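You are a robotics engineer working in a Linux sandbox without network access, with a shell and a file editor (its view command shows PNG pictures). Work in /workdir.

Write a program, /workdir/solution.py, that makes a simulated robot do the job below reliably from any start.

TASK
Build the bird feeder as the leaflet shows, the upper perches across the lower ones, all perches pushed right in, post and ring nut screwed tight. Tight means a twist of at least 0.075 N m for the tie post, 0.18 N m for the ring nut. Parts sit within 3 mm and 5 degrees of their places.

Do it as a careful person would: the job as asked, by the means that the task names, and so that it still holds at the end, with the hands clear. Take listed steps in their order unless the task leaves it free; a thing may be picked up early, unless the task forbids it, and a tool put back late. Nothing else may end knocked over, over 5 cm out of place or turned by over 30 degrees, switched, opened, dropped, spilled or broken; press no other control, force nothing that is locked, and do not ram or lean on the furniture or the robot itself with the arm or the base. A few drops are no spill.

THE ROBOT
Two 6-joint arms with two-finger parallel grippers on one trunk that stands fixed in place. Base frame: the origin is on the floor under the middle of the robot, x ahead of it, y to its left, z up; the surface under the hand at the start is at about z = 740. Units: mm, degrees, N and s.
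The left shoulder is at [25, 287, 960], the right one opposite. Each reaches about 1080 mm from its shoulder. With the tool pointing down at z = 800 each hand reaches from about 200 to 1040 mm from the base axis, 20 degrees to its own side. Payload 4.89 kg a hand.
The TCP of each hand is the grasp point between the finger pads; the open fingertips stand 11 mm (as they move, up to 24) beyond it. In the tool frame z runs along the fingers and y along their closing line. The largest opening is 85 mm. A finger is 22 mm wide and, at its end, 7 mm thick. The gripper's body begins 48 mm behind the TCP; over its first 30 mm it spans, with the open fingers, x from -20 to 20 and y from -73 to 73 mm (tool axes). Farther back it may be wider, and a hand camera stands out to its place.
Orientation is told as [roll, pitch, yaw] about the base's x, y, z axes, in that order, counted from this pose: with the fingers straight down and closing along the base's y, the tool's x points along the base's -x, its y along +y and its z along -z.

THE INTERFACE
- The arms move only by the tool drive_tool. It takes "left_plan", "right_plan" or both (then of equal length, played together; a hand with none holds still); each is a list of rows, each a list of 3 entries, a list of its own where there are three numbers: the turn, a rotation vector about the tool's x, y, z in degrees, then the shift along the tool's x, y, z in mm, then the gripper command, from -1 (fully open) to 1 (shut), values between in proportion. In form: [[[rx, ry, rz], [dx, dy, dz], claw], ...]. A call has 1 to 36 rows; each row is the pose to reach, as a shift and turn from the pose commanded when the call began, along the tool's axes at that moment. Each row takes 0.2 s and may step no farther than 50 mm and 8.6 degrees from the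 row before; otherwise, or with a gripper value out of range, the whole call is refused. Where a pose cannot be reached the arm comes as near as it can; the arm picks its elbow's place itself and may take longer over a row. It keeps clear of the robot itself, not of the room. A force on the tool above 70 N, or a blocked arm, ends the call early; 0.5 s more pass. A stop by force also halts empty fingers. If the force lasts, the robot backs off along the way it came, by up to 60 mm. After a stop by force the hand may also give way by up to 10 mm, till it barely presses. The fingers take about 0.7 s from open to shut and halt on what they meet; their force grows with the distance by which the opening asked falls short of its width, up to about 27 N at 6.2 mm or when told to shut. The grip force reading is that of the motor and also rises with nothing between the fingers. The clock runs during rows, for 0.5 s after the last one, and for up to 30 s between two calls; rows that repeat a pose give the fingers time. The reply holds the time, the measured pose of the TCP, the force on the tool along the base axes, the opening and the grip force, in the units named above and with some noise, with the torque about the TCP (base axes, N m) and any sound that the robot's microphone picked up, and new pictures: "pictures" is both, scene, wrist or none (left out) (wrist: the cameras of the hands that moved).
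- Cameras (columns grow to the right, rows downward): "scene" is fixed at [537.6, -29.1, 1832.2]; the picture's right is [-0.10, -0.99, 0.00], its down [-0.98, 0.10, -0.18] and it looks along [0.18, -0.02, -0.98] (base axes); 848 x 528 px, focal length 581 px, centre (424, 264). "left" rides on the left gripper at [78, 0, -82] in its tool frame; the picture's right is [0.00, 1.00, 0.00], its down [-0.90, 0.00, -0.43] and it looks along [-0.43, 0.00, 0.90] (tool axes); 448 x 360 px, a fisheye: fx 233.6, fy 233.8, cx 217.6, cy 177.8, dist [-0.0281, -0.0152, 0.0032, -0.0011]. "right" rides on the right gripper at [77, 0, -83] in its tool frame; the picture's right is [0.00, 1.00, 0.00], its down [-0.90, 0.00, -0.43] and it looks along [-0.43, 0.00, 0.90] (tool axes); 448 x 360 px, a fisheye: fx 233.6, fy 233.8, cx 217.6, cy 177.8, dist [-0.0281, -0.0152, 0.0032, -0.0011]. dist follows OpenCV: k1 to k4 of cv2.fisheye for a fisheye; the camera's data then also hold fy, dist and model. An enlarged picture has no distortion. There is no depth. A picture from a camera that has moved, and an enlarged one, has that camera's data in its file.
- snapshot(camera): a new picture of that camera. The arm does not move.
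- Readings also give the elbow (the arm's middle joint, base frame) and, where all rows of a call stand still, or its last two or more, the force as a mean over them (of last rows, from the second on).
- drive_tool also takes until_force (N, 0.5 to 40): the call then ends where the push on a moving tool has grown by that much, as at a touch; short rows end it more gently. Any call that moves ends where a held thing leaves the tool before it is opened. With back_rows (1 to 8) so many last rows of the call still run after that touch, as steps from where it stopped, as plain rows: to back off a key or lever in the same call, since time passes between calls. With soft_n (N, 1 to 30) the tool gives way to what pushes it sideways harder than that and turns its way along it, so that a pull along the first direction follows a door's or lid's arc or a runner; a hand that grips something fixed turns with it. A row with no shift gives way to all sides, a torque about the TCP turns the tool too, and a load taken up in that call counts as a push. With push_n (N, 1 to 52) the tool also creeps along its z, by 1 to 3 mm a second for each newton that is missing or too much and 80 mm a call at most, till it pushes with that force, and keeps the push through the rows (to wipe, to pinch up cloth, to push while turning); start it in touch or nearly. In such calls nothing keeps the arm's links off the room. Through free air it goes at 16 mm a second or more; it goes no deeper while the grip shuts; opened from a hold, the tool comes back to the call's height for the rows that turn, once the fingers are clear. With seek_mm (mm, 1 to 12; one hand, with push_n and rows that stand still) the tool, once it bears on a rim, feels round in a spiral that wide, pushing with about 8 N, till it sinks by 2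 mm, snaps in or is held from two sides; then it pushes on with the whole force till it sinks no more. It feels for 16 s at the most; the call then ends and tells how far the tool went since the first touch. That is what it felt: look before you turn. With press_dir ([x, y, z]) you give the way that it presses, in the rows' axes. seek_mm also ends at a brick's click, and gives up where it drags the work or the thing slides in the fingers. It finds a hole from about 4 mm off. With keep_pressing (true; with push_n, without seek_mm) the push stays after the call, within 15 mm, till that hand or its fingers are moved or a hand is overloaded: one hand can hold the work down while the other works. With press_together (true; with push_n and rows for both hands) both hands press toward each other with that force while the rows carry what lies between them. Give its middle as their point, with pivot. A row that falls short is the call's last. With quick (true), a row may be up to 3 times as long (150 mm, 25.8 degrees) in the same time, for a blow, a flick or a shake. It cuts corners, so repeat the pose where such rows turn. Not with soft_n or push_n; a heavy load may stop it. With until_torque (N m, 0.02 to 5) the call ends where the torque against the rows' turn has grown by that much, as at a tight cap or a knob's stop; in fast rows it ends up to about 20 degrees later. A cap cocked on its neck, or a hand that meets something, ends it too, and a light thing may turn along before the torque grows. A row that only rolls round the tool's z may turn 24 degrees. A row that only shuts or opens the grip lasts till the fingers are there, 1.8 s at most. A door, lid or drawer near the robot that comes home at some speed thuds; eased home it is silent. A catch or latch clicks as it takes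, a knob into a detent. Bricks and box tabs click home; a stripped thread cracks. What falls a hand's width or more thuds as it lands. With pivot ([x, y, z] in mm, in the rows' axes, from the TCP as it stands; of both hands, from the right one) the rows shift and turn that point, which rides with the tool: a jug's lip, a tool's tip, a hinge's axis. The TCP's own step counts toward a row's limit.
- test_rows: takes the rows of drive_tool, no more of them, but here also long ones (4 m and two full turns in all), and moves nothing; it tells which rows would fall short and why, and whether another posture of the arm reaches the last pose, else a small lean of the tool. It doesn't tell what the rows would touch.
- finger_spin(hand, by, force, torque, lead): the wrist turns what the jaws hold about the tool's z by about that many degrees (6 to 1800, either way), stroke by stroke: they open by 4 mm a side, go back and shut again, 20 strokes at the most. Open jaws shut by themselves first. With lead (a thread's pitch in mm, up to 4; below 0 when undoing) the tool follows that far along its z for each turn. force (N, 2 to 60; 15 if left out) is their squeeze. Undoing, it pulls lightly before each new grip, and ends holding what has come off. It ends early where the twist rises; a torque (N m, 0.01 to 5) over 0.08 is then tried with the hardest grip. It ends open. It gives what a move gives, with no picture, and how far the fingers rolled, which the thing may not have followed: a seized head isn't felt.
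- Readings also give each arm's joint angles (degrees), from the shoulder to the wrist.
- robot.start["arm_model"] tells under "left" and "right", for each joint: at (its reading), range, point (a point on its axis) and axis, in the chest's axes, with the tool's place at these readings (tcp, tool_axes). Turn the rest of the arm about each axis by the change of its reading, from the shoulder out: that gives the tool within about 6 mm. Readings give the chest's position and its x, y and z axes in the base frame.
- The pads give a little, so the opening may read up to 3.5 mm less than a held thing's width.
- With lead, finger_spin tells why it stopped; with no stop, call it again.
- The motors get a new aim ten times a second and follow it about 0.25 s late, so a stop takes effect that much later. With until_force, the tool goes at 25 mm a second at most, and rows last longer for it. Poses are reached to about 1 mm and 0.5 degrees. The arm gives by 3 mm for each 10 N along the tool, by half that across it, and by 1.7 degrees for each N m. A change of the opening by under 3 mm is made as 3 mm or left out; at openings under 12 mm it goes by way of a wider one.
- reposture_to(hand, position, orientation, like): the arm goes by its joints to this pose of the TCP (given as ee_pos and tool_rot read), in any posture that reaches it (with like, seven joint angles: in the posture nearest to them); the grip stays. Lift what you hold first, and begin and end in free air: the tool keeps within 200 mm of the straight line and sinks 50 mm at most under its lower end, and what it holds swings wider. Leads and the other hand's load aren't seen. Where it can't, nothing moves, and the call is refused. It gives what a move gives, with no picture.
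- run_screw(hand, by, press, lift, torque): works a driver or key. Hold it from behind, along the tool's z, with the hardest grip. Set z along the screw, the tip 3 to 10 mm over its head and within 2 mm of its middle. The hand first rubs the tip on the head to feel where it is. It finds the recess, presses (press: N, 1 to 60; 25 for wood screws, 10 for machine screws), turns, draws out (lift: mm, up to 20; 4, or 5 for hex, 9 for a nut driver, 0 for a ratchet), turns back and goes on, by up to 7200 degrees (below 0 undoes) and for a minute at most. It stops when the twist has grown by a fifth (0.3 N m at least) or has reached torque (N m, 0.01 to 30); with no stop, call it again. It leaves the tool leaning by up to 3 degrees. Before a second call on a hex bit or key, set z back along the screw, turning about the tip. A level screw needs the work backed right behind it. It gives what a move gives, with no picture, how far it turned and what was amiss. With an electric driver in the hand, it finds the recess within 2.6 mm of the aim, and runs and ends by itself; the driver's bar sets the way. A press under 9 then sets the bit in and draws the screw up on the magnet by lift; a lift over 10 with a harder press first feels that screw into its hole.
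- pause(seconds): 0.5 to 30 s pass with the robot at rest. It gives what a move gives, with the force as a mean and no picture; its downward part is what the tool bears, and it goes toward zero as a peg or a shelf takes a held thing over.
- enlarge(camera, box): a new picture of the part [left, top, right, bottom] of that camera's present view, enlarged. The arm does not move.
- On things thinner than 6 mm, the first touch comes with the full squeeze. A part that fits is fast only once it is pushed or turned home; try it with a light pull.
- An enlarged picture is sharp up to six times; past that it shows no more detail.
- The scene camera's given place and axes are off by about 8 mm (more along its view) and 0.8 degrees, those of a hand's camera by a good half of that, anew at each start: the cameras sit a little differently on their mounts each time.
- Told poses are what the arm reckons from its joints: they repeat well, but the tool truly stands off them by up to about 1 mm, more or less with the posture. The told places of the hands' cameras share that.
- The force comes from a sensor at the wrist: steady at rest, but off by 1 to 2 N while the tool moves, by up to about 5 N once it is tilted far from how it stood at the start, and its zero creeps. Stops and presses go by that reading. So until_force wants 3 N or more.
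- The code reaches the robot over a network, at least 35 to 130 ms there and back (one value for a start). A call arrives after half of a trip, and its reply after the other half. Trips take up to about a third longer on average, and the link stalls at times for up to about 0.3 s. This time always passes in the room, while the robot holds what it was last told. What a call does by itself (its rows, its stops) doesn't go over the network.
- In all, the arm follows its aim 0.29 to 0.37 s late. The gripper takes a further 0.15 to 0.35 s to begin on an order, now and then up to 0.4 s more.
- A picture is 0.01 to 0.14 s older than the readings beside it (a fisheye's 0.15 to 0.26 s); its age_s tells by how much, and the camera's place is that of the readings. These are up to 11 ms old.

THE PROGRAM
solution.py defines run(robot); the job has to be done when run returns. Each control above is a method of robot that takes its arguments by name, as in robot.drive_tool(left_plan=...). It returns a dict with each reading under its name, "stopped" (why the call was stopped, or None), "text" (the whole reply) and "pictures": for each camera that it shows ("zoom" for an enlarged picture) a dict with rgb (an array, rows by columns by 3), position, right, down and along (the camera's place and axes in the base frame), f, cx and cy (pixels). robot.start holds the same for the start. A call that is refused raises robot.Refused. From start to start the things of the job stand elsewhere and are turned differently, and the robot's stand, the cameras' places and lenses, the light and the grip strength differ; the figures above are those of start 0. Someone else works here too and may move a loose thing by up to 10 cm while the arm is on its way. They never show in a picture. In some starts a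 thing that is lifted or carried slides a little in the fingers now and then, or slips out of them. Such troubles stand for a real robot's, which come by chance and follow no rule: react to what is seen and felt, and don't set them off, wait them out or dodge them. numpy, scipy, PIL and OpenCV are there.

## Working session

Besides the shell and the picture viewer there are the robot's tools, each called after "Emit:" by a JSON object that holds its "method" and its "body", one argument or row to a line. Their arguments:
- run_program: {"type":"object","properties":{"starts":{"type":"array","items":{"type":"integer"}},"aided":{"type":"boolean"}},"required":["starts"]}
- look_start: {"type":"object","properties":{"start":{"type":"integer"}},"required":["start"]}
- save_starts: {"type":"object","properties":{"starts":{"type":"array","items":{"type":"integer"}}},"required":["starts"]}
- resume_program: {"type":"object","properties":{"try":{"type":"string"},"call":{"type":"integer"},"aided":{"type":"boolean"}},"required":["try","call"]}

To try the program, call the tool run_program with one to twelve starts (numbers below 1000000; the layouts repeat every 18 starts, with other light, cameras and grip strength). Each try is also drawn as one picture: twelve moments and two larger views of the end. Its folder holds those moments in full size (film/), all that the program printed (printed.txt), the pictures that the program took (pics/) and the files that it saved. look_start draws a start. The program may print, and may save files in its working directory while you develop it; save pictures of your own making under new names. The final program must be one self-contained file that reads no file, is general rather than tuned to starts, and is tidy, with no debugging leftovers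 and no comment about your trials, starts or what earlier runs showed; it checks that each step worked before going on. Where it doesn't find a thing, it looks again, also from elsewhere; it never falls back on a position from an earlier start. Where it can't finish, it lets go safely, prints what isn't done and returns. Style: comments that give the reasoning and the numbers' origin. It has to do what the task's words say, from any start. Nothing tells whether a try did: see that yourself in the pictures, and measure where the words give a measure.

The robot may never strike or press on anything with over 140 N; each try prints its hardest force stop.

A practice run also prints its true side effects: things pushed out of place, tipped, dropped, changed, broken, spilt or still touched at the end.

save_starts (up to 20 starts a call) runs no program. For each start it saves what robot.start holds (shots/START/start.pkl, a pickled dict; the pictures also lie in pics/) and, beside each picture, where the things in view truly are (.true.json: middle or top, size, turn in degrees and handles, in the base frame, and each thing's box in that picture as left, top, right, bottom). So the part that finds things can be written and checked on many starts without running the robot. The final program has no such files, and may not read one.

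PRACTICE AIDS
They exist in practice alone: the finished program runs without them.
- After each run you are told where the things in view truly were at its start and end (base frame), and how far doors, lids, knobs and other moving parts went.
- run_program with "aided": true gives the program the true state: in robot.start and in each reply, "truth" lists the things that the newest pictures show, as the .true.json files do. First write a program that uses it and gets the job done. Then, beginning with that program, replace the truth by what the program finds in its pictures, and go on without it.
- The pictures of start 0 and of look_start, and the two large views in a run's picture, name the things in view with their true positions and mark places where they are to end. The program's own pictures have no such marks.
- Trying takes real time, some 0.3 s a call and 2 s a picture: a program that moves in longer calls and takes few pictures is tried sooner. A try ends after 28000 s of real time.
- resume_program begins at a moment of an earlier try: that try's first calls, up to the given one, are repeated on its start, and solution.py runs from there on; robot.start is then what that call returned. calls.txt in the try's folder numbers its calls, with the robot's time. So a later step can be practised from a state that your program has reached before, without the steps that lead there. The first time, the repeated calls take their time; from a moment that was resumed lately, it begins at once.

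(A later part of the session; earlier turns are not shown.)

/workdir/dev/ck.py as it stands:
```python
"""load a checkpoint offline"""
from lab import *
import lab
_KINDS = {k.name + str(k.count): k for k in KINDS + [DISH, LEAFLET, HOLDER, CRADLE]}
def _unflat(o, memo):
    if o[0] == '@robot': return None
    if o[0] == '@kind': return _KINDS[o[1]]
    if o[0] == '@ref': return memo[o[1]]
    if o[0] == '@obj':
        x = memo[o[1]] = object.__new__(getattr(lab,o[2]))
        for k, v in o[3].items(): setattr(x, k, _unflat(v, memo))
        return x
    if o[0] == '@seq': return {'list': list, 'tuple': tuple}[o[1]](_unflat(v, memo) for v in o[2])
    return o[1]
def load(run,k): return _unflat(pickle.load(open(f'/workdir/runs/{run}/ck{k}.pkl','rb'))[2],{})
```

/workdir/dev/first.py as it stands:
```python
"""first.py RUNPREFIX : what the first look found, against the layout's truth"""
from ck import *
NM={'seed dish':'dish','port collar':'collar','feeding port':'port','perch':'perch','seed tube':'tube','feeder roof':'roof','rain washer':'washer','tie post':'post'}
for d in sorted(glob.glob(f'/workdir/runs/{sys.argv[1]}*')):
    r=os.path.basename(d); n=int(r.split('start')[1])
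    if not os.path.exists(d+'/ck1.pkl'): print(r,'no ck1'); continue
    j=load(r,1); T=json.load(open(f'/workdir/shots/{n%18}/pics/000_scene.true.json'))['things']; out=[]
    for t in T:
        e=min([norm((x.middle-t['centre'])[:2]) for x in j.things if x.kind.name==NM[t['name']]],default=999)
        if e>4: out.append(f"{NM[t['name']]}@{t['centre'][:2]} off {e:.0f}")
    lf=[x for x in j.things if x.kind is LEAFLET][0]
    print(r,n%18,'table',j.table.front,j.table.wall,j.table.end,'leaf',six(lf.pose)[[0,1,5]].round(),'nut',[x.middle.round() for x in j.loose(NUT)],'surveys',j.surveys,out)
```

Emit:
{"method": "run_program", "body": {
  "starts": [108,111,118,125,117,112],
  "aided": true
}}

```text
start 108: the program ran to its end; ended at 1487 s after 564 calls; force stops 0; side effects: none; picture: runs/027_start108/film.png
truly, at the start (base frame, mm): seed dish middle [792.0, 3.0, 754.0], turned -99.0 degrees; port collar middle [874.0, 362.0, 781.0], turned 66.0 degrees; feeding port middle [783.0, 351.0, 763.0], turned 136.0 degrees; perch middle [661.0, -253.0, 762.0], turned -85.0 degrees; feeding port middle [680.0, 87.0, 754.0], turned 24.0 degrees; perch middle [703.0, -249.0, 762.0], turned -85.0 degrees; seed tube middle [772.0, 281.0, 769.0], turned 72.0 degrees; port collar middle [881.0, 211.0, 781.0], turned -30.0 degrees; feeding port middle [700.0, 375.0, 763.0], turned 79.0 degrees; perch middle [745.0, -245.0, 762.0], turned -85.0 degrees; feeding port middle [715.0, 118.0, 752.0], turned 38.0 degrees; perch middle [787.0, -241.0, 762.0], turned -85.0 degrees; seed tube middle [754.0, 194.0, 769.0], turned -92.0 degrees; feeder roof middle [940.0, -343.0, 765.0], turned 176.0 degrees; rain washer middle [766.0, -360.0, 753.0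], turned -103.0 degrees; tie post middle [776.0, -402.0, 866.0], turned -85.0 degrees
truly, at the end (base frame, mm): seed dish middle [704.0, -63.0, 754.0], turned 1.0 degrees; port collar middle [704.0, -62.0, 878.0], turned 91.0 degrees; feeding port middle [671.0, -63.0, 800.0], turned -179.0 degrees; perch middle [753.0, -63.0, 775.0], turned 0.0 degrees; feeding port middle [703.0, -29.0, 888.0], turned 91.0 degrees; perch middle [705.0, -111.0, 863.0], turned -88.0 degrees; seed tube middle [704.0, -63.0, 834.0], turned -179.0 degrees; port collar middle [704.0, -63.0, 790.0], turned 1.0 degrees; feeding port middle [737.0, -62.0, 800.0], turned 1.0 degrees; perch middle [702.0, -13.0, 863.0], turned 92.0 degrees; feeding port middle [704.0, -96.0, 888.0], turned -89.0 degrees; perch middle [655.0, -64.0, 775.0], turned -178.0 degrees; seed tube middle [704.0, -63.0, 922.0], turned -89.0 degrees; feeder roof middle [704.0, -63.0, 953.0], turned -179.0 degrees; rain washer middle [704.0, -63.0, 975.0], turned 18.0 degrees; tie post middle [704.0, -63.0, 873.0], turned 26.0 degrees

start 111: the program ran to its end; ended at 1445 s after 807 calls; force stops 0; side effects: none; picture: runs/027_start111/film.png
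truly, at the start (base frame, mm): seed dish middle [805.0, 1.0, 754.0], turned -91.0 degrees; port collar middle [926.0, 395.0, 776.0], turned 50.0 degrees; feeding port middle [686.0, 369.0, 763.0], turned -108.0 degrees; perch middle [667.0, -194.0, 762.0], turned -84.0 degrees; feeding port middle [755.0, 207.0, 763.0], turned -26.0 degrees; perch middle [709.0, -190.0, 762.0], turned -84.0 degrees; seed tube middle [744.0, 306.0, 769.0], turned -94.0 degrees; port collar middle [932.0, 210.0, 777.0], turned -13.0 degrees; feeding port middle [642.0, 290.0, 763.0], turned 81.0 degrees; perch middle [751.0, -185.0, 762.0], turned -84.0 degrees; feeding port middle [671.0, 410.0, 763.0], turned 92.0 degrees; perch middle [793.0, -181.0, 762.0], turned -84.0 degrees; seed tube middle [662.0, 127.0, 760.0], turned -171.0 degrees; feeder roof middle [911.0, -270.0, 767.0], turned -160.0 degrees; rain washer middle [717.0, -332.0, 753.0], turned 76.0 degrees; tie post middle [784.0, -342.0, 866.0], turned -84.0 degrees
truly, at the end (base frame, mm): seed dish middle [758.0, 6.0, 754.0], turned -90.0 degrees; port collar middle [758.0, 6.0, 878.0], turned 90.0 degrees; feeding port middle [758.0, 40.0, 888.0], turned 90.0 degrees; perch middle [807.0, 7.0, 775.0], turned 1.0 degrees; feeding port middle [758.0, -27.0, 888.0], turned -90.0 degrees; perch middle [759.0, -42.0, 863.0], turned -89.0 degrees; seed tube middle [758.0, 6.0, 834.0], turned 0.0 degrees; port collar middle [758.0, 6.0, 790.0], turned 0.0 degrees; feeding port middle [725.0, 6.0, 800.0], turned -180.0 degrees; perch middle [759.0, 55.0, 863.0], turned 89.0 degrees; feeding port middle [791.0, 6.0, 800.0], turned 0.0 degrees; perch middle [708.0, 5.0, 775.0], turned -179.0 degrees; seed tube middle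 [758.0, 6.0, 922.0], turned -180.0 degrees; feeder roof middle [758.0, 6.0, 953.0], turned -180.0 degrees; rain washer middle [717.0, -332.0, 753.0], turned 77.0 degrees; tie post middle [758.0, 6.0, 873.0], turned 7.0 degrees
washer: no washer can be taken
washer: no washer can be taken
washer: a washer is not where it was
washer: a washer is not where it was
washer: no washer can be taken
washer: a washer is not where it was
washer: a washer is not where it was
washer: a washer is not where it was
washer: a washer is not where it was
GAVE UP 16 washer

start 118: the program ran to its end; ended at 1274 s after 577 calls; force stops 0; side effects: bf eye is still touched; picture: runs/027_start118/film.png
truly, at the start (base frame, mm): seed dish middle [818.0, -130.0, 754.0], turned -53.0 degrees; port collar middle [895.0, 174.0, 781.0], turned 74.0 degrees; feeding port middle [694.0, 82.0, 763.0], turned -6.0 degrees; perch middle [726.0, -340.0, 762.0], turned -87.0 degrees; feeding port middle [736.0, 154.0, 763.0], turned 146.0 degrees; perch middle [768.0, -338.0, 762.0], turned -87.0 degrees; seed tube middle [808.0, 295.0, 769.0], turned 32.0 degrees; port collar middle [958.0, 21.0, 776.0], turned 177.0 degrees; feeding port middle [796.0, 186.0, 763.0], turned 46.0 degrees; perch middle [810.0, -336.0, 762.0], turned -87.0 degrees; feeding port middle [720.0, 7.0, 752.0], turned 74.0 degrees; perch middle [852.0, -334.0, 762.0], turned -87.0 degrees; seed tube middle [805.0, 32.0, 768.0], turned -46.0 degrees; feeder roof middle [929.0, -452.0, 767.0], turned -87.0 degrees; rain washer middle [759.0, -430.0, 753.0], turned -140.0 degrees; tie post middle [833.0, -495.0, 866.0], turned -87.0 degrees
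truly, at the end (base frame, mm): seed dish middle [713.0, -149.0, 754.0], turned 0.0 degrees; port collar middle [713.0, -149.0, 790.0], turned -180.0 degrees; feeding port middle [712.0, -116.0, 888.0], turned 90.0 degrees; perch middle [762.0, -148.0, 775.0], turned 1.0 degrees; feeding port middle [680.0, -149.0, 800.0], turned -180.0 degrees; perch middle [712.0, -101.0, 863.0], turned 90.0 degrees; seed tube middle [713.0, -149.0, 834.0], turned 90.0 degrees; port collar middle [712.0, -150.0, 878.0], turned -90.0 degrees; feeding port middle [746.0, -149.0, 800.0], turned 0.0 degrees; perch middle [663.0, -149.0, 775.0], turned 179.0 degrees; feeding port middle [712.0, -183.0, 888.0], turned -90.0 degrees; perch middle [712.0, -199.0, 863.0], turned -91.0 degrees; seed tube middle [712.0, -150.0, 922.0], turned 0.0 degrees; feeder roof middle [713.0, -150.0, 953.0], turned -90.0 degrees; rain washer middle [713.0, -150.0, 975.0], turned -49.0 degrees; tie post middle [713.0, -149.0, 873.0], turned 110.0 degrees
dish: the feeder is not where it was
ring nut: there is no place to put the ring nut down
ring nut: there is no place to put the ring nut down
ring nut: there is no place to put the ring nut down
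ring nut: there is no place to put the ring nut down
ring nut: there is no place to put the ring nut down
ring nut: there is no place to put the ring nut down
ring nut: there is no place to put the ring nut down
ring nut: there is no place to put the ring nut down
ring nut: there is no place to put the ring nut down
ring nut: there is no place to put the ring nut down
GAVE UP 17 ring nut

start 125: the program ran to its end; ended at 1626 s after 659 calls; force stops 0; side effects: none; picture: runs/027_start125/film.png
truly, at the start (base frame, mm): seed dish middle [814.0, -134.0, 754.0], turned -71.0 degrees; port collar middle [1029.0, 258.0, 772.0], turned 126.0 degrees; feeding port middle [664.0, 244.0, 763.0], turned -80.0 degrees; perch middle [672.0, -328.0, 762.0], turned -91.0 degrees; feeding port middle [711.0, 216.0, 763.0], turned -168.0 degrees; perch middle [714.0, -328.0, 762.0], turned -91.0 degrees; seed tube middle [769.0, 295.0, 769.0], turned -136.0 degrees; port collar middle [899.0, 149.0, 781.0], turned 8.0 degrees; feeding port middle [674.0, 294.0, 763.0], turned 45.0 degrees; perch middle [756.0, -329.0, 762.0], turned -91.0 degrees; feeding port middle [675.0, -14.0, 754.0], turned 95.0 degrees; perch middle [798.0, -329.0, 762.0], turned -91.0 degrees; seed tube middle [802.0, 57.0, 769.0], turned -60.0 degrees; feeder roof middle [957.0, -406.0, 763.0], turned 8.0 degrees; rain washer middle [792.0, -405.0, 753.0], turned 47.0 degrees; tie post middle [770.0, -488.0, 866.0], turned -91.0 degrees
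truly, at the end (base frame, mm): seed dish middle [757.0, -143.0, 754.0], turned -89.0 degrees; port collar middle [758.0, -142.0, 878.0], turned 91.0 degrees; feeding port middle [759.0, -175.0, 888.0], turned -89.0 degrees; perch middle [708.0, -143.0, 775.0], turned 179.0 degrees; feeding port middle [758.0, -109.0, 888.0], turned 91.0 degrees; perch middle [759.0, -191.0, 863.0], turned -90.0 degrees; seed tube middle [758.0, -143.0, 922.0], turned -179.0 degrees; port collar middle [758.0, -143.0, 790.0], turned 1.0 degrees; feeding port middle [791.0, -142.0, 800.0], turned 1.0 degrees; perch middle [757.0, -93.0, 863.0], turned 92.0 degrees; feeding port middle [725.0, -143.0, 800.0], turned -179.0 degrees; perch middle [807.0, -142.0, 775.0], turned 2.0 degrees; seed tube middle [758.0, -143.0, 834.0], turned 1.0 degrees; feeder roof middle [758.0, -143.0, 953.0], turned 1.0 degrees; rain washer middle [757.0, -143.0, 975.0], turned 128.0 degrees; tie post middle [757.0, -143.0, 873.0], turned 21.0 degrees
port 2: a port is not where it was
port 2: the port slipped out of the left hand

start 117: the program ran to its end; ended at 1642 s after 645 calls; force stops 0; side effects: none; picture: runs/027_start117/film.png
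truly, at the start (base frame, mm): seed dish middle [854.0, 10.0, 754.0], turned -118.0 degrees; port collar middle [962.0, 358.0, 781.0], turned -90.0 degrees; feeding port middle [757.0, 395.0, 763.0], turned 144.0 degrees; perch middle [779.0, -212.0, 762.0], turned -92.0 degrees; feeding port middle [759.0, 194.0, 763.0], turned -17.0 degrees; perch middle [821.0, -214.0, 762.0], turned -92.0 degrees; seed tube middle [745.0, 318.0, 769.0], turned -99.0 degrees; port collar middle [1011.0, 142.0, 776.0], turned 51.0 degrees; feeding port middle [919.0, 274.0, 763.0], turned 47.0 degrees; perch middle [863.0, -215.0, 762.0], turned -92.0 degrees; feeding port middle [798.0, 110.0, 755.0], turned 14.0 degrees; perch middle [905.0, -216.0, 762.0], turned -92.0 degrees; seed tube middle [866.0, 348.0, 769.0], turned -110.0 degrees; feeder roof middle [1006.0, -330.0, 767.0], turned 81.0 degrees; rain washer middle [765.0, -296.0, 753.0], turned -154.0 degrees; tie post middle [875.0, -375.0, 866.0], turned -92.0 degrees
truly, at the end (base frame, mm): seed dish middle [765.0, -23.0, 754.0], turned -180.0 degrees; port collar middle [765.0, -24.0, 878.0], turned 91.0 degrees; feeding port middle [798.0, -23.0, 800.0], turned 1.0 degrees; perch middle [814.0, -22.0, 775.0], turned 2.0 degrees; feeding port middle [732.0, -23.0, 800.0], turned -179.0 degrees; perch middle [766.0, -72.0, 863.0], turned -88.0 degrees; seed tube middle [765.0, -24.0, 922.0], turned -90.0 degrees; port collar middle [765.0, -23.0, 790.0], turned 1.0 degrees; feeding port middle [765.0, 10.0, 888.0], turned 91.0 degrees; perch middle [764.0, 26.0, 863.0], turned 92.0 degrees; feeding port middle [765.0, -57.0, 888.0], turned -89.0 degrees; perch middle [714.0, -23.0, 774.0], turned 179.0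 degrees; seed tube middle [765.0, -23.0, 834.0], turned -179.0 degrees; feeder roof middle [765.0, -23.0, 953.0], turned 90.0 degrees; rain washer middle [765.0, -23.0, 975.0], turned 128.0 degrees; tie post middle [765.0, -23.0, 873.0], turned -91.0 degrees
washer: no washer can be taken

start 112: the program ran to its end; ended at 929 s after 439 calls; force stops 2, the hardest at 81 N; side effects: none; picture: runs/027_start112/film.png
truly, at the start (base frame, mm): seed dish middle [791.0, 7.0, 754.0], turned -73.0 degrees; port collar middle [956.0, 430.0, 772.0], turned 99.0 degrees; feeding port middle [789.0, 361.0, 763.0], turned 67.0 degrees; perch middle [663.0, -172.0, 762.0], turned -90.0 degrees; feeding port middle [652.0, 308.0, 763.0], turned -135.0 degrees; perch middle [705.0, -172.0, 762.0], turned -90.0 degrees; seed tube middle [759.0, 432.0, 769.0], turned -145.0 degrees; port collar middle [922.0, 254.0, 778.0], turned -179.0 degrees; feeding port middle [681.0, 253.0, 763.0], turned -61.0 degrees; perch middle [747.0, -172.0, 762.0], turned -90.0 degrees; feeding port middle [828.0, 270.0, 763.0], turned -114.0 degrees; perch middle [789.0, -173.0, 762.0], turned -90.0 degrees; seed tube middle [755.0, 242.0, 769.0], turned 21.0 degrees; feeder roof middle [916.0, -293.0, 767.0], turned -173.0 degrees; rain washer middle [662.0, -346.0, 753.0], turned -77.0 degrees; tie post middle [762.0, -332.0, 866.0], turned -90.0 degrees
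truly, at the end (base frame, mm): seed dish middle [701.0, -22.0, 754.0], turned -91.0 degrees; port collar middle [956.0, 430.0, 772.0], turned 99.0 degrees; feeding port middle [789.0, 361.0, 763.0], turned 67.0 degrees; perch middle [663.0, -172.0, 762.0], turned -90.0 degrees; feeding port middle [652.0, 308.0, 763.0], turned -135.0 degrees; perch middle [705.0, -172.0, 762.0], turned -90.0 degrees; seed tube middle [759.0, 432.0, 769.0], turned -145.0 degrees; port collar middle [922.0, 254.0, 778.0], turned -179.0 degrees; feeding port middle [681.0, 253.0, 763.0], turned -61.0 degrees; perch middle [747.0, -172.0, 762.0], turned -90.0 degrees; feeding port middle [828.0, 270.0, 763.0], turned -114.0 degrees; perch middle [789.0, -173.0, 762.0], turned -90.0 degrees; seed tube middle [755.0, 242.0, 769.0], turned 21.0 degrees; feeder roof middle [916.0, -293.0, 767.0], turned -173.0 degrees; rain washer middle [662.0, -346.0, 753.0], turned -77.0 degrees; tie post middle [762.0, -332.0, 866.0], turned -90.0 degrees
post: a post is not where it was
post: the right arm was stopped on its way (stopped in row 5 (right hand): the force on the tool passed its limit at 81 N (the readings are from after the stop); the commanded pose is now the measured one)
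post: a post is not where it was
post: the right arm was stopped on its way (stopped in row 4 (right hand): the force on the tool passed its limit at 70 N (the readings are from after the stop); the commanded pose is now the measured one)
post: the left arm was stopped on its way (stopped in row 7 (left hand): the arm was blocked (forearm on something outside); the commanded pose is now the measured one)
post: no post can be taken
GAVE UP 2 post
```

```bash
cd /workdir; (cd dev; python3 first.py 027); W=190 ./lg 027_start112 2 2 | grep -v "recognised\|pause" | head -48
```

```text
027_start108 0 table 620.0 628.0 -640.0 leaf [1021.  -37.   11.] nut [array([ 678., -335.,  755.])] surveys 2 []
027_start111 3 table 624.0 684.0 -592.0 leaf [1022.   77.   -9.] nut [array([ 660., -278.,  758.])] surveys 2 []
027_start112 4 table 928.0 680.0 -656.0 leaf [978.  80.   0.] nut [] surveys 3 ['port@[789.0, 361.0] off 999', 'perch@[663.0, -172.0] off 263', 'port@[652.0, 308.0] off 999', 'perch@[705.0, -172.0] off 221', 'tube@[759.0, 432.0] off 631', 'port@[681.0, 253.0] off 999', 'perch@[747.0, -172.0] off 179', 'port@[828.0, 270.0] off 999', 'perch@[789.0, -173.0] off 138', 'tube@[755.0, 242.0] off 480', 'washer@[662.0, -346.0] off 445', 'post@[762.0, -332.0] off 999']
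027_start117 9 table 680.0 628.0 -636.0 leaf [1112.  -68.   -2.] nut [array([ 779., -357.,  757.])] surveys 2 ['tube@[745.0, 318.0] off 4']
027_start118 10 table 628.0 532.0 -732.0 leaf [1023.  -23.    2.] nut [array([ 720., -494.,  760.])] surveys 2 ['perch@[852.0, -334.0] off 41']
027_start125 17 table 620.0 524.0 -736.0 leaf [1014.  -87.   13.] nut [array([ 650., -509.,  755.])] surveys 2 []
=== 2 post call 135 sim 199s real
 plan L 5.9 z[-0. -0.9 -0.5] x[-0. -0.5 0.9]
 plan L 5.9 z[-0. -0.9 -0.5] x[-0. -0.5 0.9]
 #136 205s l 26 p[704.9 49.6 798.6] r[0. 60. 90.] F[3.2 1.5 2.3] g67.5
 #137 fit dish 0.56 n996 at [704.8 -21.2 753.4] moved [-0. 0.3 -0.4 0. -0.1 0. ] vs truth [-0.2 -1.2 -0.6]
 plan L 6.1 z[-0. -0.9 -0.5] x[-0. -0.5 0.9]
 #138 207s l 2 p[705.6 50.2 798. ] r[0. 60. 90.] F[2.9 1.7 2. ] g67.5
 #139 211s l 16 {'until_force': 5} p[704. -6.8 765.9] r[0. 60. 90.] F[3.1 1.6 1.3] g67.5
 #140 213s l 1 p[704.1 -6.6 765.9] r[-0. 60. 90.] F[2.3 1.6 1.3] g56.0
 #141 214s l 1 p[704.2 -6.6 766. ] r[-0. 60. 90.] F[3. 1.8 1.4] g67.5
 #142 217s l 9 p[704.7 49.7 798.9] r[-0. 60. 90.] F[2.7 1.6 1.7] g67.5
 #143 222s l 21 p[349.6 399.5 978.9] r[-0. -0. 0.] F[1.3 0.1 -0.5] g67.5
 #144 228s r 25 p[947.6 -41. 923.6] r[21. 14. -70.] F[0.5 -0.2 0. ] g85.1
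 #146 236s r 25 p[348.2 -397.6 981.1] r[-0. 0. -0.] F[0.6 0.6 -0.2] g85.1
 #147 242s l 24 p[956.7 154.2 919.9] r[-20. 14. 44.] F[2. 1.4 1.3] g67.5
 #149 250s l 24 p[350.5 398.8 979.5] r[0. -0. 0.] F[0.7 0.2 0.1] g67.5
 #150 256s r 23 p[959.1 -206.5 924.6] r[21. 14. -45.] F[1.9 0.1 0.7] g85.1
 #152 266s r 23 p[351.1 -401.3 981.7] r[0. 0. 0.] F[-0.1 0.6 0. ] g85.1
 #153 271s l 22 p[957. 292.9 921. ] r[-20. 14. 44.] F[2.6 1.7 1.2] g67.5
 #155 281s l 22 p[350. 398.7 980.1] r[0. 0. 0.] F[1.7 0.1 -0.2] g67.5
 #156 286s r 22 p[958.8 -344.7 925.8] r[21. 14. -45.] F[1.3 0. 0.2] g85.1
 #158 296s r 22 p[350.5 -399.6 980.1] r[0. 0. -0.] F[0.1 1.6 0. ] g85.1
 #159 301s l 23 p[960.5 353.9 924.8] r[20. 14. -45.] F[-0.3 -0.9 -0.3] g67.5
 #161 311s l 23 p[350.2 402.6 979.4] r[0. 0. -0.] F[0.5 0.2 -0.2] g67.5
 #162 316s r 22 p[957.8 -404.9 925.4] r[-21. 14. 45.] F[-1.6 -0.2 -0.6] g85.1
 plan L 6.2 z[-0. -0.9 -0.5] x[-0. -0.5 0.9]
 plan L 6.2 z[-0. -0.9 -0.5] x[-0. -0.5 0.9]
 #164 323s r 22 p[350.2 -401.2 979.6] r[0. 0. 0.] F[0. 0.3 -0.8] g85.1
 #165 328s l 21 p[705.7 49.3 800.6] r[-0. 60. 89.] F[3.2 1.8 2.3] g67.5
 #166 fit dish 0.57 n993 at [703.6 -21.4 753.3] moved [-1.2 -0.2 -0. 0. -0. -0.1] vs truth [-0.4 -1.4 -0.7]
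 plan L 6.3 z[-0. -0.9 -0.5] x[-0. -0.5 0.9]
 #167 330s l 2 p[704.2 49.7 798.4] r[0. 60. 89.] F[3.3 1.1 2.1] g67.5
 #168 333s l 16 {'until_force': 5} p[703.7 -7. 765.8] r[-0. 60. 89.] F[3.4 1.4 2.3] g67.5
 #169 336s l 1 p[703.8 -6.9 765.8] r[-0. 60. 89.] F[3.1 1.3 2.8] g56.0
 plan R 4.9 z[0.3 0. -1. ] x[-1. -0. -0.3] z[-0.5 0.8 -0.3] x[-0.1 0.2 1. ]
 plan R 4.9 z[0.3 0. -1. ] x[-1. -0. -0.3] z[-0.5 0.8 -0.3] x[-0.1 0.2 1. ]
 #170 342s r 23 p[978.4 -578.3 839.7] r[0. -16. 1.] F[0.2 0.4 0.1] g85.1
 #171 344s r 1 p[977.2 -594.5 844.3] r[-2. -17. 1.] F[1. -30.7 3.9] g28.3
 #172 fit post 0.21 n229 at [987. -579.6 759.4] moved [2.2 -0.4 1.5 -0. -2.3 2. ]
!!! post: a post is not where it was
 #175 348s l 1 p[703.9 -7.8 765.9] r[-0. 60. 89.] F[3.4 1.3 2.3] g67.5
 #176 351s l 9 p[704.1 49. 797.7] r[-0. 60. 89.] F[2.9 1. 1.4] g67.5
 #177 352s r 23 p[954.9 -595.2 862.7] r[-2. -16. 1.] F[0.3 -2. -1.1] g25.5 stops so far: 1, the hardest at 81 N STOP: the force on the tool passed its limit at 81 N (the readings are from af
!!! post: the right arm was stopped on its way (STOP: the force on the tool passed its limit at 81 N (the readings are from after the stop))
 #180 360s r 22 p[349.5 -400.7 980.9] r[-0. 0. 0.] F[0.9 0.6 -1. ] g23.5 stops so far: 1, the hardest at 81 N
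 #181 364s l 21 p[797.8 152.5 1149. ] r[-0. -8. 0.] F[1.1 0.3 0. ] g67.5 stops so far: 1, the hardest at 81 N
 #182 366s l 1 p[797.8 152.5 1149. ] r[-0. -8. 0.] F[1.1 0.4 0. ] g85.1 stops so far: 1, the hardest at 81 N
 #198 373s l 20 p[350.8 400.2 979.3] r[0. -0. -0.] F[1.3 0.6 0. ] g85.1 stops so far: 1, the hardest at 81 N
```

```bash
cd /workdir; W=170 ./lg 027_start111 16 16 | grep -v "pause" | head -22; echo; W=170 ./lg 027_start117 16 16 | grep -v "pause" | head -16;  echo; W=170 ./lg 027_start118 17 17 | grep -v "pause" | head -32
```

```text
=== 16 washer call 488 sim 1062s real
 plan R None
 plan L None
 plan L None
 plan R None
!!! washer: no washer can be taken
 #491 1076s r 22 p[350.7 -399.1 978.2] r[0. -0. 0.] F[0.3 0.7 0.7] g39.2
 #492 1080s l 17 p[747. 148.1 1149.3] r[0. -8. 0.] F[-0.6 0.6 0.6] g66.8
 #493 1081s l 1 p[746.9 148.2 1149.4] r[0. -8. 0.] F[-0.4 0.3 -0.1] g85.2
 #509 1087s l 17 p[351.4 401.2 978.4] r[0. -0. -0.] F[-0.4 0.1 -0.3] g85.2
 #510 1091s r 17 p[749. -150.3 1148.4] r[-0. -8. -0.] F[0.5 0.1 1.1] g39.2
 #511 1093s r 1 p[748.9 -150.2 1148.3] r[-0. -8. -0.] F[0.7 0.7 0.6] g85.2
 #526 fit feeder 0.34 n689 at [758. 7.6 866.4] moved [1.2 1.7 1.2 0. -0. 0.4] vs truth [0. 1.6 -6.6]
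 #526 fit feeder 0.33 n766 at [757.2 5.7 866.7] moved [0.4 -0.1 1.4 0.1 -0. 0.1] vs truth [-0.8 -0.3 -6.3]
 #526 fit ring nut 0.20 n231 at [663.6 -277.8 757.2] moved [0. -2.2 2.9 2.1 -0.7 -32.1]
 #526 fit ring nut 0.19 n231 at [663.7 -277.8 757.5] moved [4.2 0.1 -0.1 0.4 0.6 1.6]
 recognised ring nut 0.47 at [664.5 -278.6 756.5] up [0.9 0.1 -0.3]
 recognised ring nut 0.41 at [667.6 -279.4 756.2] up [0.9 0.4 -0.3]
 recognised ring nut 0.47 at [664.5 -278.7 756.5] up [0.9 0.1 -0.3]
 recognised washer 0.54 at [715.5 -333.3 749.4] up [-0. -0. 1.]
 plan R None
 plan L None

=== 16 washer call 549 sim 1320s real
 plan R None
 plan L None
 plan L None
 plan R None
!!! washer: no washer can be taken
 #552 1334s r 22 p[349.6 -400.1 980.8] r[0. 0. 0.] F[1.1 -1.5 1.5] g39.5
 #553 1338s l 17 p[746.6 150.4 1148.2] r[0. -8. -0.] F[0. -0.6 -0.2] g66.9
 #554 1340s l 1 p[746.5 150.5 1148.1] r[0. -8. -0.] F[0.2 -0.8 -0.2] g84.8
 #570 1345s l 17 p[350. 398.8 980.1] r[0. -0. 0.] F[-0.2 -1.2 0.4] g84.8
 #571 1349s r 17 p[746.7 -150.7 1148.4] r[-0. -8. -0.] F[0.1 -2.4 0.7] g39.5
 #572 1350s r 1 p[746.6 -150.9 1148.6] r[-0. -8. -0.] F[0. -2.1 0.9] g85.1
 #587 fit feeder 0.31 n847 at [765.5 -24.6 866.4] moved [-1.2 -2.1 2.2 -0.2 -0. 0.1] vs truth [0.5 -0.6 -6.6]
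 #587 fit feeder 0.35 n565 at [766. -22.8 867.4] moved [-0.6 0.3 3.1 0.1 -0.1 0. ] vs truth [1. 1.2 -5.6]
 #587 fit ring nut 0.22 n255 at [780.6 -353.6 756.4] moved [-1.2 -2.9 -1.6 0.1 0.2 16.2]
 #587 fit ring nut 0.22 n254 at [785.2 -359.8 760.1] moved [6.1 -3.2 2.6 0.3 0.2 -0.6]

=== 17 ring nut call 544 sim 1207s real
 plan L None
 plan L 4.8 z[0. -0.9 -0.5] x[0. 0.5 -0.9]
 plan L 7.7 z[0.9 0. -0.5] x[-0.5 0. -0.9]
 plan L None
 plan L 4.8 z[0. -0.9 -0.5] x[0. 0.5 -0.9]
 #545 1216s r 17 p[348.9 -397.6 979.5] r[0. -0. -0.] F[0.5 -0.1 -0.5] g31.6
 #546 1221s l 20 p[713.1 -67.3 916.5] r[0. -60. -90.] F[-0.5 -1. -4. ] g66.7
 #547 fit dish 0.44 n567 at [711.3 -148.8 753. ] moved [-2.5 1.3 -1.2 -0.1 0.4 0.1] vs truth [-1.7 0.2 -1. ]
 plan L 4.9 z[0. -0.9 -0.5] x[-0. 0.5 -0.9]
 #548 1223s l 2 p[711.4 -65.2 914.9] r[0. -60. -90.] F[-0.6 -1.6 -3.9] g66.7
 #549 1227s l 16 {'until_force': 5} p[711.3 -122. 882.9] r[-0. -60. -90.] F[-0.5 -1.5 -4.1] g66.7
 #550 1229s l 1 p[711.6 -122.4 883.1] r[-0. -60. -89.] F[-0.3 -1.4 -3.9] g56.1
 plan R 6.1 z[-0.3 0.3 -0.9] x[-0.6 0.6 0.5] z[0.8 0.2 -0.5] x[-0.5 -0.1 -0.9]
 plan R 6.1 z[-0.3 0.3 -0.9] x[-0.6 0.6 0.5] z[0.8 0.2 -0.5] x[-0.5 -0.1 -0.9]
 #551 1235s r 17 p[743.7 -520.9 832.9] r[1. 28. -44.] F[-0.5 0. 1. ] g31.6
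 #552 1236s r 1 p[743.6 -520.9 832.5] r[1. 28. -44.] F[-0.6 -0.2 1. ] g34.7
 #553 fit ring nut 0.23 n177 at [725.1 -493.6 759.4] moved [-0.8 -4. 3.6 -1. 0.4 -26.7]
 #553 fit ring nut 0.24 n176 at [725. -492.8 756.4] moved [5.1 0.8 -3.4 -0.3 0.8 -0.4]
 recognised ring nut 0.49 at [725.1 -493.3 757.5] up [0.9 0.3 -0.3]
 #553 fit ring nut 0.49 n243 at [725.1 -493.2 757.3] moved [-0.2 -0.1 0. 0. -0. 1.4]
 #553 fit ring nut 0.50 n243 at [725.1 -493.2 757.3] moved [0. 0.1 -0.2 0. 0. 0. ]
 plan R 9.7 z[-0.5 0.3 -0.8] x[-0.6 0.6 0.5] z[0.9 0.3 -0.3] x[-0.3 -0.1 -1. ]
 #554 1240s r 3 p[751.5 -508.3 832.5] r[-7. 33. -48.] F[-1.1 -0.1 0.3] g34.7
 #555 1244s r 15 {'until_force': 5} p[723. -486.9 779.2] r[-7. 33. -48.] F[-0.8 -0.1 0.8] g34.7
 #556 1245s r 1 p[723.1 -486.9 779.1] r[-7. 33. -48.] F[-0.3 0.3 0.8] g23.6
 #557 1248s r 9 p[722.7 -486.9 823.9] r[-7. 34. -48.] F[-1. -0.4 -0.3] g23.6
 plan R None
 #558 1249s l 1 p[711.6 -122.4 883.1] r[-0. -60. -89.] F[-0.7 -1.5 -4.1] g67.3
 #559 1252s l 9 p[711.5 -65.8 914.8] r[-0. -60. -89.] F[-0.8 -1.8 -4.3] g67.3
 plan R None
!!! ring nut: there is no place to put the ring nut down
```

```bash
cd /workdir && wc -l src/*.py && cat src/a_geom.py src/b_parts.py
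```

```text
   199 src/a_geom.py
    81 src/b_parts.py
   443 src/c_vision.py
   206 src/d_arm.py
   286 src/e_plan.py
   314 src/f_bench.py
   226 src/g_hands.py
   331 src/h_job.py
    10 src/i_run.py
  2096 total
import itertools
from functools import cached_property, lru_cache, partial

import cv2
import numpy as np
from scipy.optimize import least_squares
from scipy.sparse.csgraph import dijkstra
from scipy.spatial import ConvexHull, cKDTree
from scipy.spatial.transform import Rotation


class Trouble(Exception):
    """Something did not go as planned; the step is tried again after a new look."""


# ------------------------------------------------------------------ geometry
# Poses are 4x4 matrices; lengths are in mm and angles in degrees throughout.

X, Y, Z = np.eye(3)
norm = np.linalg.norm


def rot(vector):
    return cv2.Rodrigues(np.radians(np.asarray(vector, float)))[0]


def pose(R=np.eye(3), p=(0, 0, 0)):
    T = np.eye(4)
    T[:3, :3], T[:3, 3] = R, p
    return T


def turn(vector):
    return pose(rot(vector))


def shift(vector):
    return pose(p=vector)


def motion(d):
    """The pose that six numbers stand for: a shift, then a rotation vector."""
    return pose(rot(d[3:]), d[:3])


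def six(T):
    return np.r_[T[:3, 3], Rotation.from_matrix(T[:3, :3]).as_rotvec(degrees=True)]


def inv(T):
    return pose(T[:3, :3].T, -T[:3, :3].T @ T[:3, 3])


def about(frame, T):
    """The motion T, given in the axes of frame, as a motion in the axes that frame is given in."""
    return frame @ T @ inv(frame)


def apply(T, points):
    return np.asarray(points, float) @ T[:3, :3].T + T[:3, 3]


def unit(v):
    return v / np.maximum(norm(v, axis=-1, keepdims=True), 1e-9)


def angle(a, b):
    return float(np.degrees(np.arccos(np.clip(unit(a) @ unit(b), -1, 1))))


def block(xs, ys, zs):
    return np.array(list(itertools.product(xs, ys, zs)), float)


def prism(outline, axis, ends):
    return np.array([np.insert(np.array(p, float), axis, end) for p in outline for end in ends])


def mirrored(solids, axis):
    return solids + [s * (1 - 2 * np.eye(3)[axis]) for s in solids]


def four_sides(solids):
    return [s @ rot(Z * a).T for a in (0, 90, 180, 270) for s in solids]


def circle(centre, axis, radius, n):
    """n points of a circle, and its direction at each."""
    u = np.roll(axis, 1)
    v = np.cross(axis, u)
    a = (np.arange(n)[:, None] + .5) * 2 * np.pi / n
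    return centre + radius * (np.cos(a) * u + np.sin(a) * v), np.cos(a) * v - np.sin(a) * u


class Shape:
    """A union of convex solids, with points along every line that a camera can see on it.

    solids: corner lists. turned: (axis, [(height, radius), ...]) profiles of round bodies.
    circles: (centre, axis, radius) of hole rims. hoop: (centre, axis, radius, wire radius).
    members: (shape, pose) of other shapes that are part of this one.
    step: spacing of the line points. clear: the far edges show through.
    """

    def __init__(self, solids=(), turned=(), circles=(), hoop=None, members=(), step=1.5, clear=False):
        self.solids, self.clear = list(solids), clear
        circles, lines = list(circles), []

        def add(points, directions, radius=0.0):
            # With a radius, the points lie on an axis and what shows is the outline beside it.
            for r in {radius, -radius}:
                lines.append(np.c_[points, np.broadcast_to(directions, points.shape), np.full(len(points), r)])

        for axis, profile in turned:
            circles += [(axis * h, axis, r) for h, r in profile]
            for (h0, r0), (h1, r1) in zip(profile, profile[1:]):
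                if h1 > h0:
                    self.solids.append(np.vstack([circle(axis * h, axis, r, 16)[0] for h, r in ((h0, r0), (h1, r1))]))
                if r0 == r1:
                    # Long sides get no more points than short ones, or the ends would not count.
                    add(np.linspace(h0, h1, min(int((h1 - h0) / step), 40) + 3)[1:-1, None] * axis, axis, r0)
        for centre, axis, radius in circles:
            add(*circle(centre, axis, radius, max(16, int(6.3 * radius / step))))
        if hoop:
            centre, axis, radius, wire = hoop
            points, directions = circle(centre, axis, radius, 48)
            add(points, directions, wire)
            for k in range(0, 48, 6):
                self.solids.append(np.vstack([p + .9 * wire * np.array([axis, -axis, unit(p - centre), unit(centre - p)])
                                              for p in points[[k - 6, k - 3, k]]]))
        for shape, T in members:
            self.solids += [apply(T, corners) for corners in shape.solids]
            lines.append(np.c_[apply(T, shape.points), shape.directions @ T[:3, :3].T, shape.radii][::3])
        planes = [ConvexHull(s).equations for s in self.solids]
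        self.faces = [p[np.unique(p.round(4), axis=0, return_index=True)[1]] for p in planes]
        self.planes = np.vstack(self.faces)
        self.first = np.cumsum([0] + [len(f) for f in self.faces[:-1]])
        for corners, faces in zip(solids, self.faces):
            for points, direction in self._creases(corners, faces, step):
                add(points, direction)
        lines = np.vstack(lines)
        key = np.c_[lines[:, :3], np.abs(lines[:, 3:6]), lines[:, 6]].round(1)
        lines = lines[np.sort(np.unique(key, axis=0, return_index=True)[1])]
        self.points, self.directions, self.radii = lines[:, :3], lines[:, 3:6], lines[:, 6]
        self.corners = np.vstack(self.solids)
        self.middle = (self.corners.min(0) + self.corners.max(0)) / 2
        self.radius = norm(self.corners - self.middle, axis=1).max()

    def _creases(self, corners, faces, step):
        """The edges of one solid, less the stretches that are buried in a neighbour or flush with it."""
        on = np.abs(corners @ faces[:, :3].T + faces[:, 3]) < 2e-3
        a = np.radians(np.arange(7, 360, 15))[:, None]
        for i, j in itertools.combinations(range(len(corners)), 2):
            along = corners[j] - corners[i]
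            if (on[i] & on[j]).sum() >= 2 and norm(along) > step:
                n = round(norm(along) / step)
                points = corners[i] + (np.arange(n)[:, None] + .5) / n * along
                u = faces[on[i] & on[j]][0, :3]
                probes = points[:, None] + .1 * (np.cos(a) * u + np.sin(a) * np.cross(unit(along), u))
                inside = (self.distance(probes.reshape(-1, 3)) < 0).reshape(n, -1).mean(1)
                yield points[(inside != .5) & (inside < .95)], unit(along)

    @cached_property
    def skin(self):
        """Points all over the surface, for clearance checks; closer together than a finger is thick."""
        gap = 3 if self.radius < 60 else 5
        found = [self.corners, self.points[self.radii == 0]]
        for corners, faces in zip(self.solids, self.faces):
            for plane in faces:
                flat = corners[np.abs(corners @ plane[:3] + plane[3]) < 2e-3]
                u = unit(flat[1] - flat[0])
                axes = np.array([u, np.cross(plane[:3], u)])
                spans = [np.linspace(c.min(), c.max(), int(np.ptp(c) / gap) + 2) for c in axes @ flat.T]
                points = np.array(list(itertools.product(*spans))) @ axes - plane[3] * plane[:3]
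                found.append(points[(points @ faces[:, :3].T + faces[:, 3]).max(1) < 2e-3])
        points = np.vstack(found)
        points = points[self.distance(points) > -.2]
        return points[np.unique(np.round(points / gap * 1.5), axis=0, return_index=True)[1]]

    def distance(self, points):
        return np.maximum.reduceat(points @ self.planes[:, :3].T + self.planes[:, 3], self.first, axis=1).min(1)

    def hides(self, points, eye):
        """Which of the points' lines of sight pass through the shape (shrunk a hair, to spare its own edges)."""
        normals = self.planes[:, :3].T.astype(np.float32)
        depth = points.astype(np.float32) @ normals + (self.planes[:, 3] + .12).astype(np.float32)
        slope = (eye - points).astype(np.float32) @ normals + np.float32(1e-9)
        t = -depth / slope
        enter = np.maximum.reduceat(np.where(slope < 0, t, 0), self.first, axis=1)
        leave = np.minimum.reduceat(np.where(slope > 0, t, 1), self.first, axis=1)
        return (np.maximum(enter, 0) < np.minimum(leave, 1)).any(1)

    def outline(self, eye, every=1):
        """The line points that show from the eye, with the lines' directions."""
        points, directions = self.points[::every], self.directions[::every]
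        points = points + self.radii[::every, None] * unit(np.cross(directions, points - eye))
        seen = slice(None) if self.clear else ~self.hides(points, eye)
        return points[seen], directions[seen]


# --------------------------------------------------------------------- parts
# The kit's sizes, as measured in the hand cameras' pictures (to about 0.2 mm).

def dish_shape():
    def wall(section):
        return np.array([(x, side * x, z) for x, z in section for side in (-1, 1)])

    rim = wall([(64.8, 3.8), (67, 15), (64, 15), (61.1, 3.8)])
    socket = wall([(28, 3.8), (28, 26), (25.9, 26), (25, 24.9), (25, 3.8)])
    floors = [block((-64.8, 64.8), (-64.8, 64.8), (0, 3.8)), block((-25, 25), (-25, 25), (3.8, 16))]
    return Shape(four_sides([rim, socket]) + floors, turned=[(Z, [(16, 2.9), (26.5, 2.9), (28, 2)])], step=2.5)


def collar_shape():
    """Slots and perch holes face +x and -x; the lips on the plain walls enter the dish or a tube."""
    lip = np.vstack([block((-24.7, 24.7), (21.55, 24.65), (3, 61)), block((-22.55, 22.55), (21.55, 23.65), (0, 64))])
    jamb = prism([(12, 8), (27.8, 8), (27.8, 56), (14, 56), (12, 54)], 0, (24, 28))
    plain = [block((-28, 28), (24.65, 27.8), (8, 56)), lip]
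    slotted = mirrored([jamb], 1) + [block((24, 28), (-12, 12), (8, 28)), block((9, 24), (-10, 10), (8, 28))]
    return Shape(mirrored(plain, 1) + mirrored(slotted, 0), circles=[(Z * 18 + X * x, X, 5.5) for x in (-28, 28)])


def port_shape():
    """The cheeks point along +x; the collar's wall runs in the groove between the two flanges."""
    flange = [(-13.2, -13.55), (13.2, -13.55), (15, -11.75), (15, 14), (-15, 14), (-15, -11.75)]
    cheek = prism([(-2.13, -13.55), (11.8, -13.55), (11.8, 6.4), (4.8, 14), (-2.13, 14)], 1, (10.4, 13))
    return Shape([prism(flange, 0, (-12, -9.4)), prism(flange, 0, (-4.93, -2.13)),
                  block((-9.4, -4.93), (-11.72, 11.72), (-13.55, 14)), block((-2.13, 11.8), (-13, 13), (-13.55, -11)),
                  block((9.2, 11.8), (-13, 13), (-13.55, -3.5))] + mirrored([cheek], 1),
                 circles=[(X * -2.13, X, 7)], step=1)


def roof_shape():
    slopes = np.vstack([block((-58, 58), (-58, 58), (7, 9)), block((-16, 16), (-16, 16), (24,))])
    return Shape([slopes, block((-24.6, 24.6), (-24.6, 24.6), (0, 7))], turned=[(Z, [(24, 13.8), (36, 13.8)])],
                 circles=[(Z * 36, Z, 3.4)], step=2)


def turns(axis, count):
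    return [turn(axis * 360 * k / count) for k in range(count)]


class Kind:
    """One kind of part.

    alike: the turns that leave it as it is. ups: its directions that can point up when it lies loose, likeliest first.
    pinches: (closing direction, width, best place for the pads) of the ways to hold it.
    """

    def __init__(self, name, count, colour, shape, alike, ups, pinches):
        self.name, self.count, self.colour, self.shape = name, count, colour, shape
        self.alike, self.ups, self.pinches = alike, ups, pinches


ROUND = 24  # a round part is planned as if it had this many sides
DISH = Kind("dish", 1, "green", dish_shape(), turns(Z, 4), [Z], [(Y, 56, Z * 18)])
COLLAR = Kind("collar", 2, "green", collar_shape(), turns(Z, 2), [Z, Y, X, -Z], [(Y, 55.6, Z * 36), (X, 56, Z * 36)])
ROOF = Kind("roof", 1, "green", roof_shape(), turns(Z, 4), [Z, -Z], [(Y, 27.6, Z * 31)])
PORT = Kind("port", 4, "yellow", port_shape(), turns(Z, 1), [Z, X, -X, Y, -Y, -Z],
            [(Y, 26, X * 5), (Z, 27.55, np.array([-5, 0, .22])), (X, 23.8, np.array([-.1, 0, -4]))])
TUBE = Kind("tube", 2, "any", Shape(four_sides([block((24.95, 28), (-28, 28), (0, 40))]), clear=True),
            turns(Z, 4), [Z, X], [(Y, 56, Z * 22)])
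PERCH = Kind("perch", 4, "wood", Shape(turned=[(X, [(-37.5, 2.8), (-36, 4), (-20.7, 4), (-20.7, 6), (36, 6), (37.5, 4.7)])]),
             turns(X, ROUND), [Z], [(Y, 12, X * 9)])
POST = Kind("post", 1, "any", Shape(turned=[(Z, [(0, 6.5), (180, 6.5), (180, 2.9), (232.5, 2.9), (234, 2)])], step=1),
            turns(Z, ROUND), [Z, X], [(Y, 13, Z * 105)])
WASHER = Kind("washer", 1, "black", Shape(turned=[(Z, [(0, 11), (9, 11)])], circles=[(Z * 9, Z, 4.9)], step=1),
              turns(Z, ROUND), [Z, X], [(Y, 22, Z * 5)])
NUT = Kind("ring nut", 1, "yellow", Shape(turned=[(Z, [(0, 12), (12.1, 12), (17, 3)])], circles=[(Z * 0, Z, 4.55)],
                                           hoop=(Z * 26.6, X, 10.35, 2.07), step=1),
           turns(Z, ROUND), [rot(Z * a) @ X for a in range(0, 180, 30)] + [Z], [(Y, 24, Z * 6)])
LEAFLET = Kind("leaflet", 1, "white", Shape([prism([(0, 0), (2, 0), (152, 261), (150, 261)], 1, (-210, 210))], step=6),
               turns(Z, 1), [Z], [])
# What a perch and the post are presented in, each in the axes of its part.
CRADLE = Kind("rack", 0, "any", Shape([block((x - 4, x + 4), ys, zs) for x in (-12, 26) for ys, zs in (
    ((-21, 21), (-13, -6)), ((6, 9.6), (-6, -1)), ((-9.6, -6), (-6, -1)))]), [], [], [])
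HOLDER = Kind("holder", 1, "any", Shape(turned=[(Z, [(0, 15.5), (20, 15.5), (20, 6.5), (80, 6.5)])], circles=[(Z * 20, Z, 10)]),
              turns(Z, ROUND), [Z], [])
KINDS = [ROOF, COLLAR, PORT, NUT, PERCH, POST, WASHER, TUBE]
```

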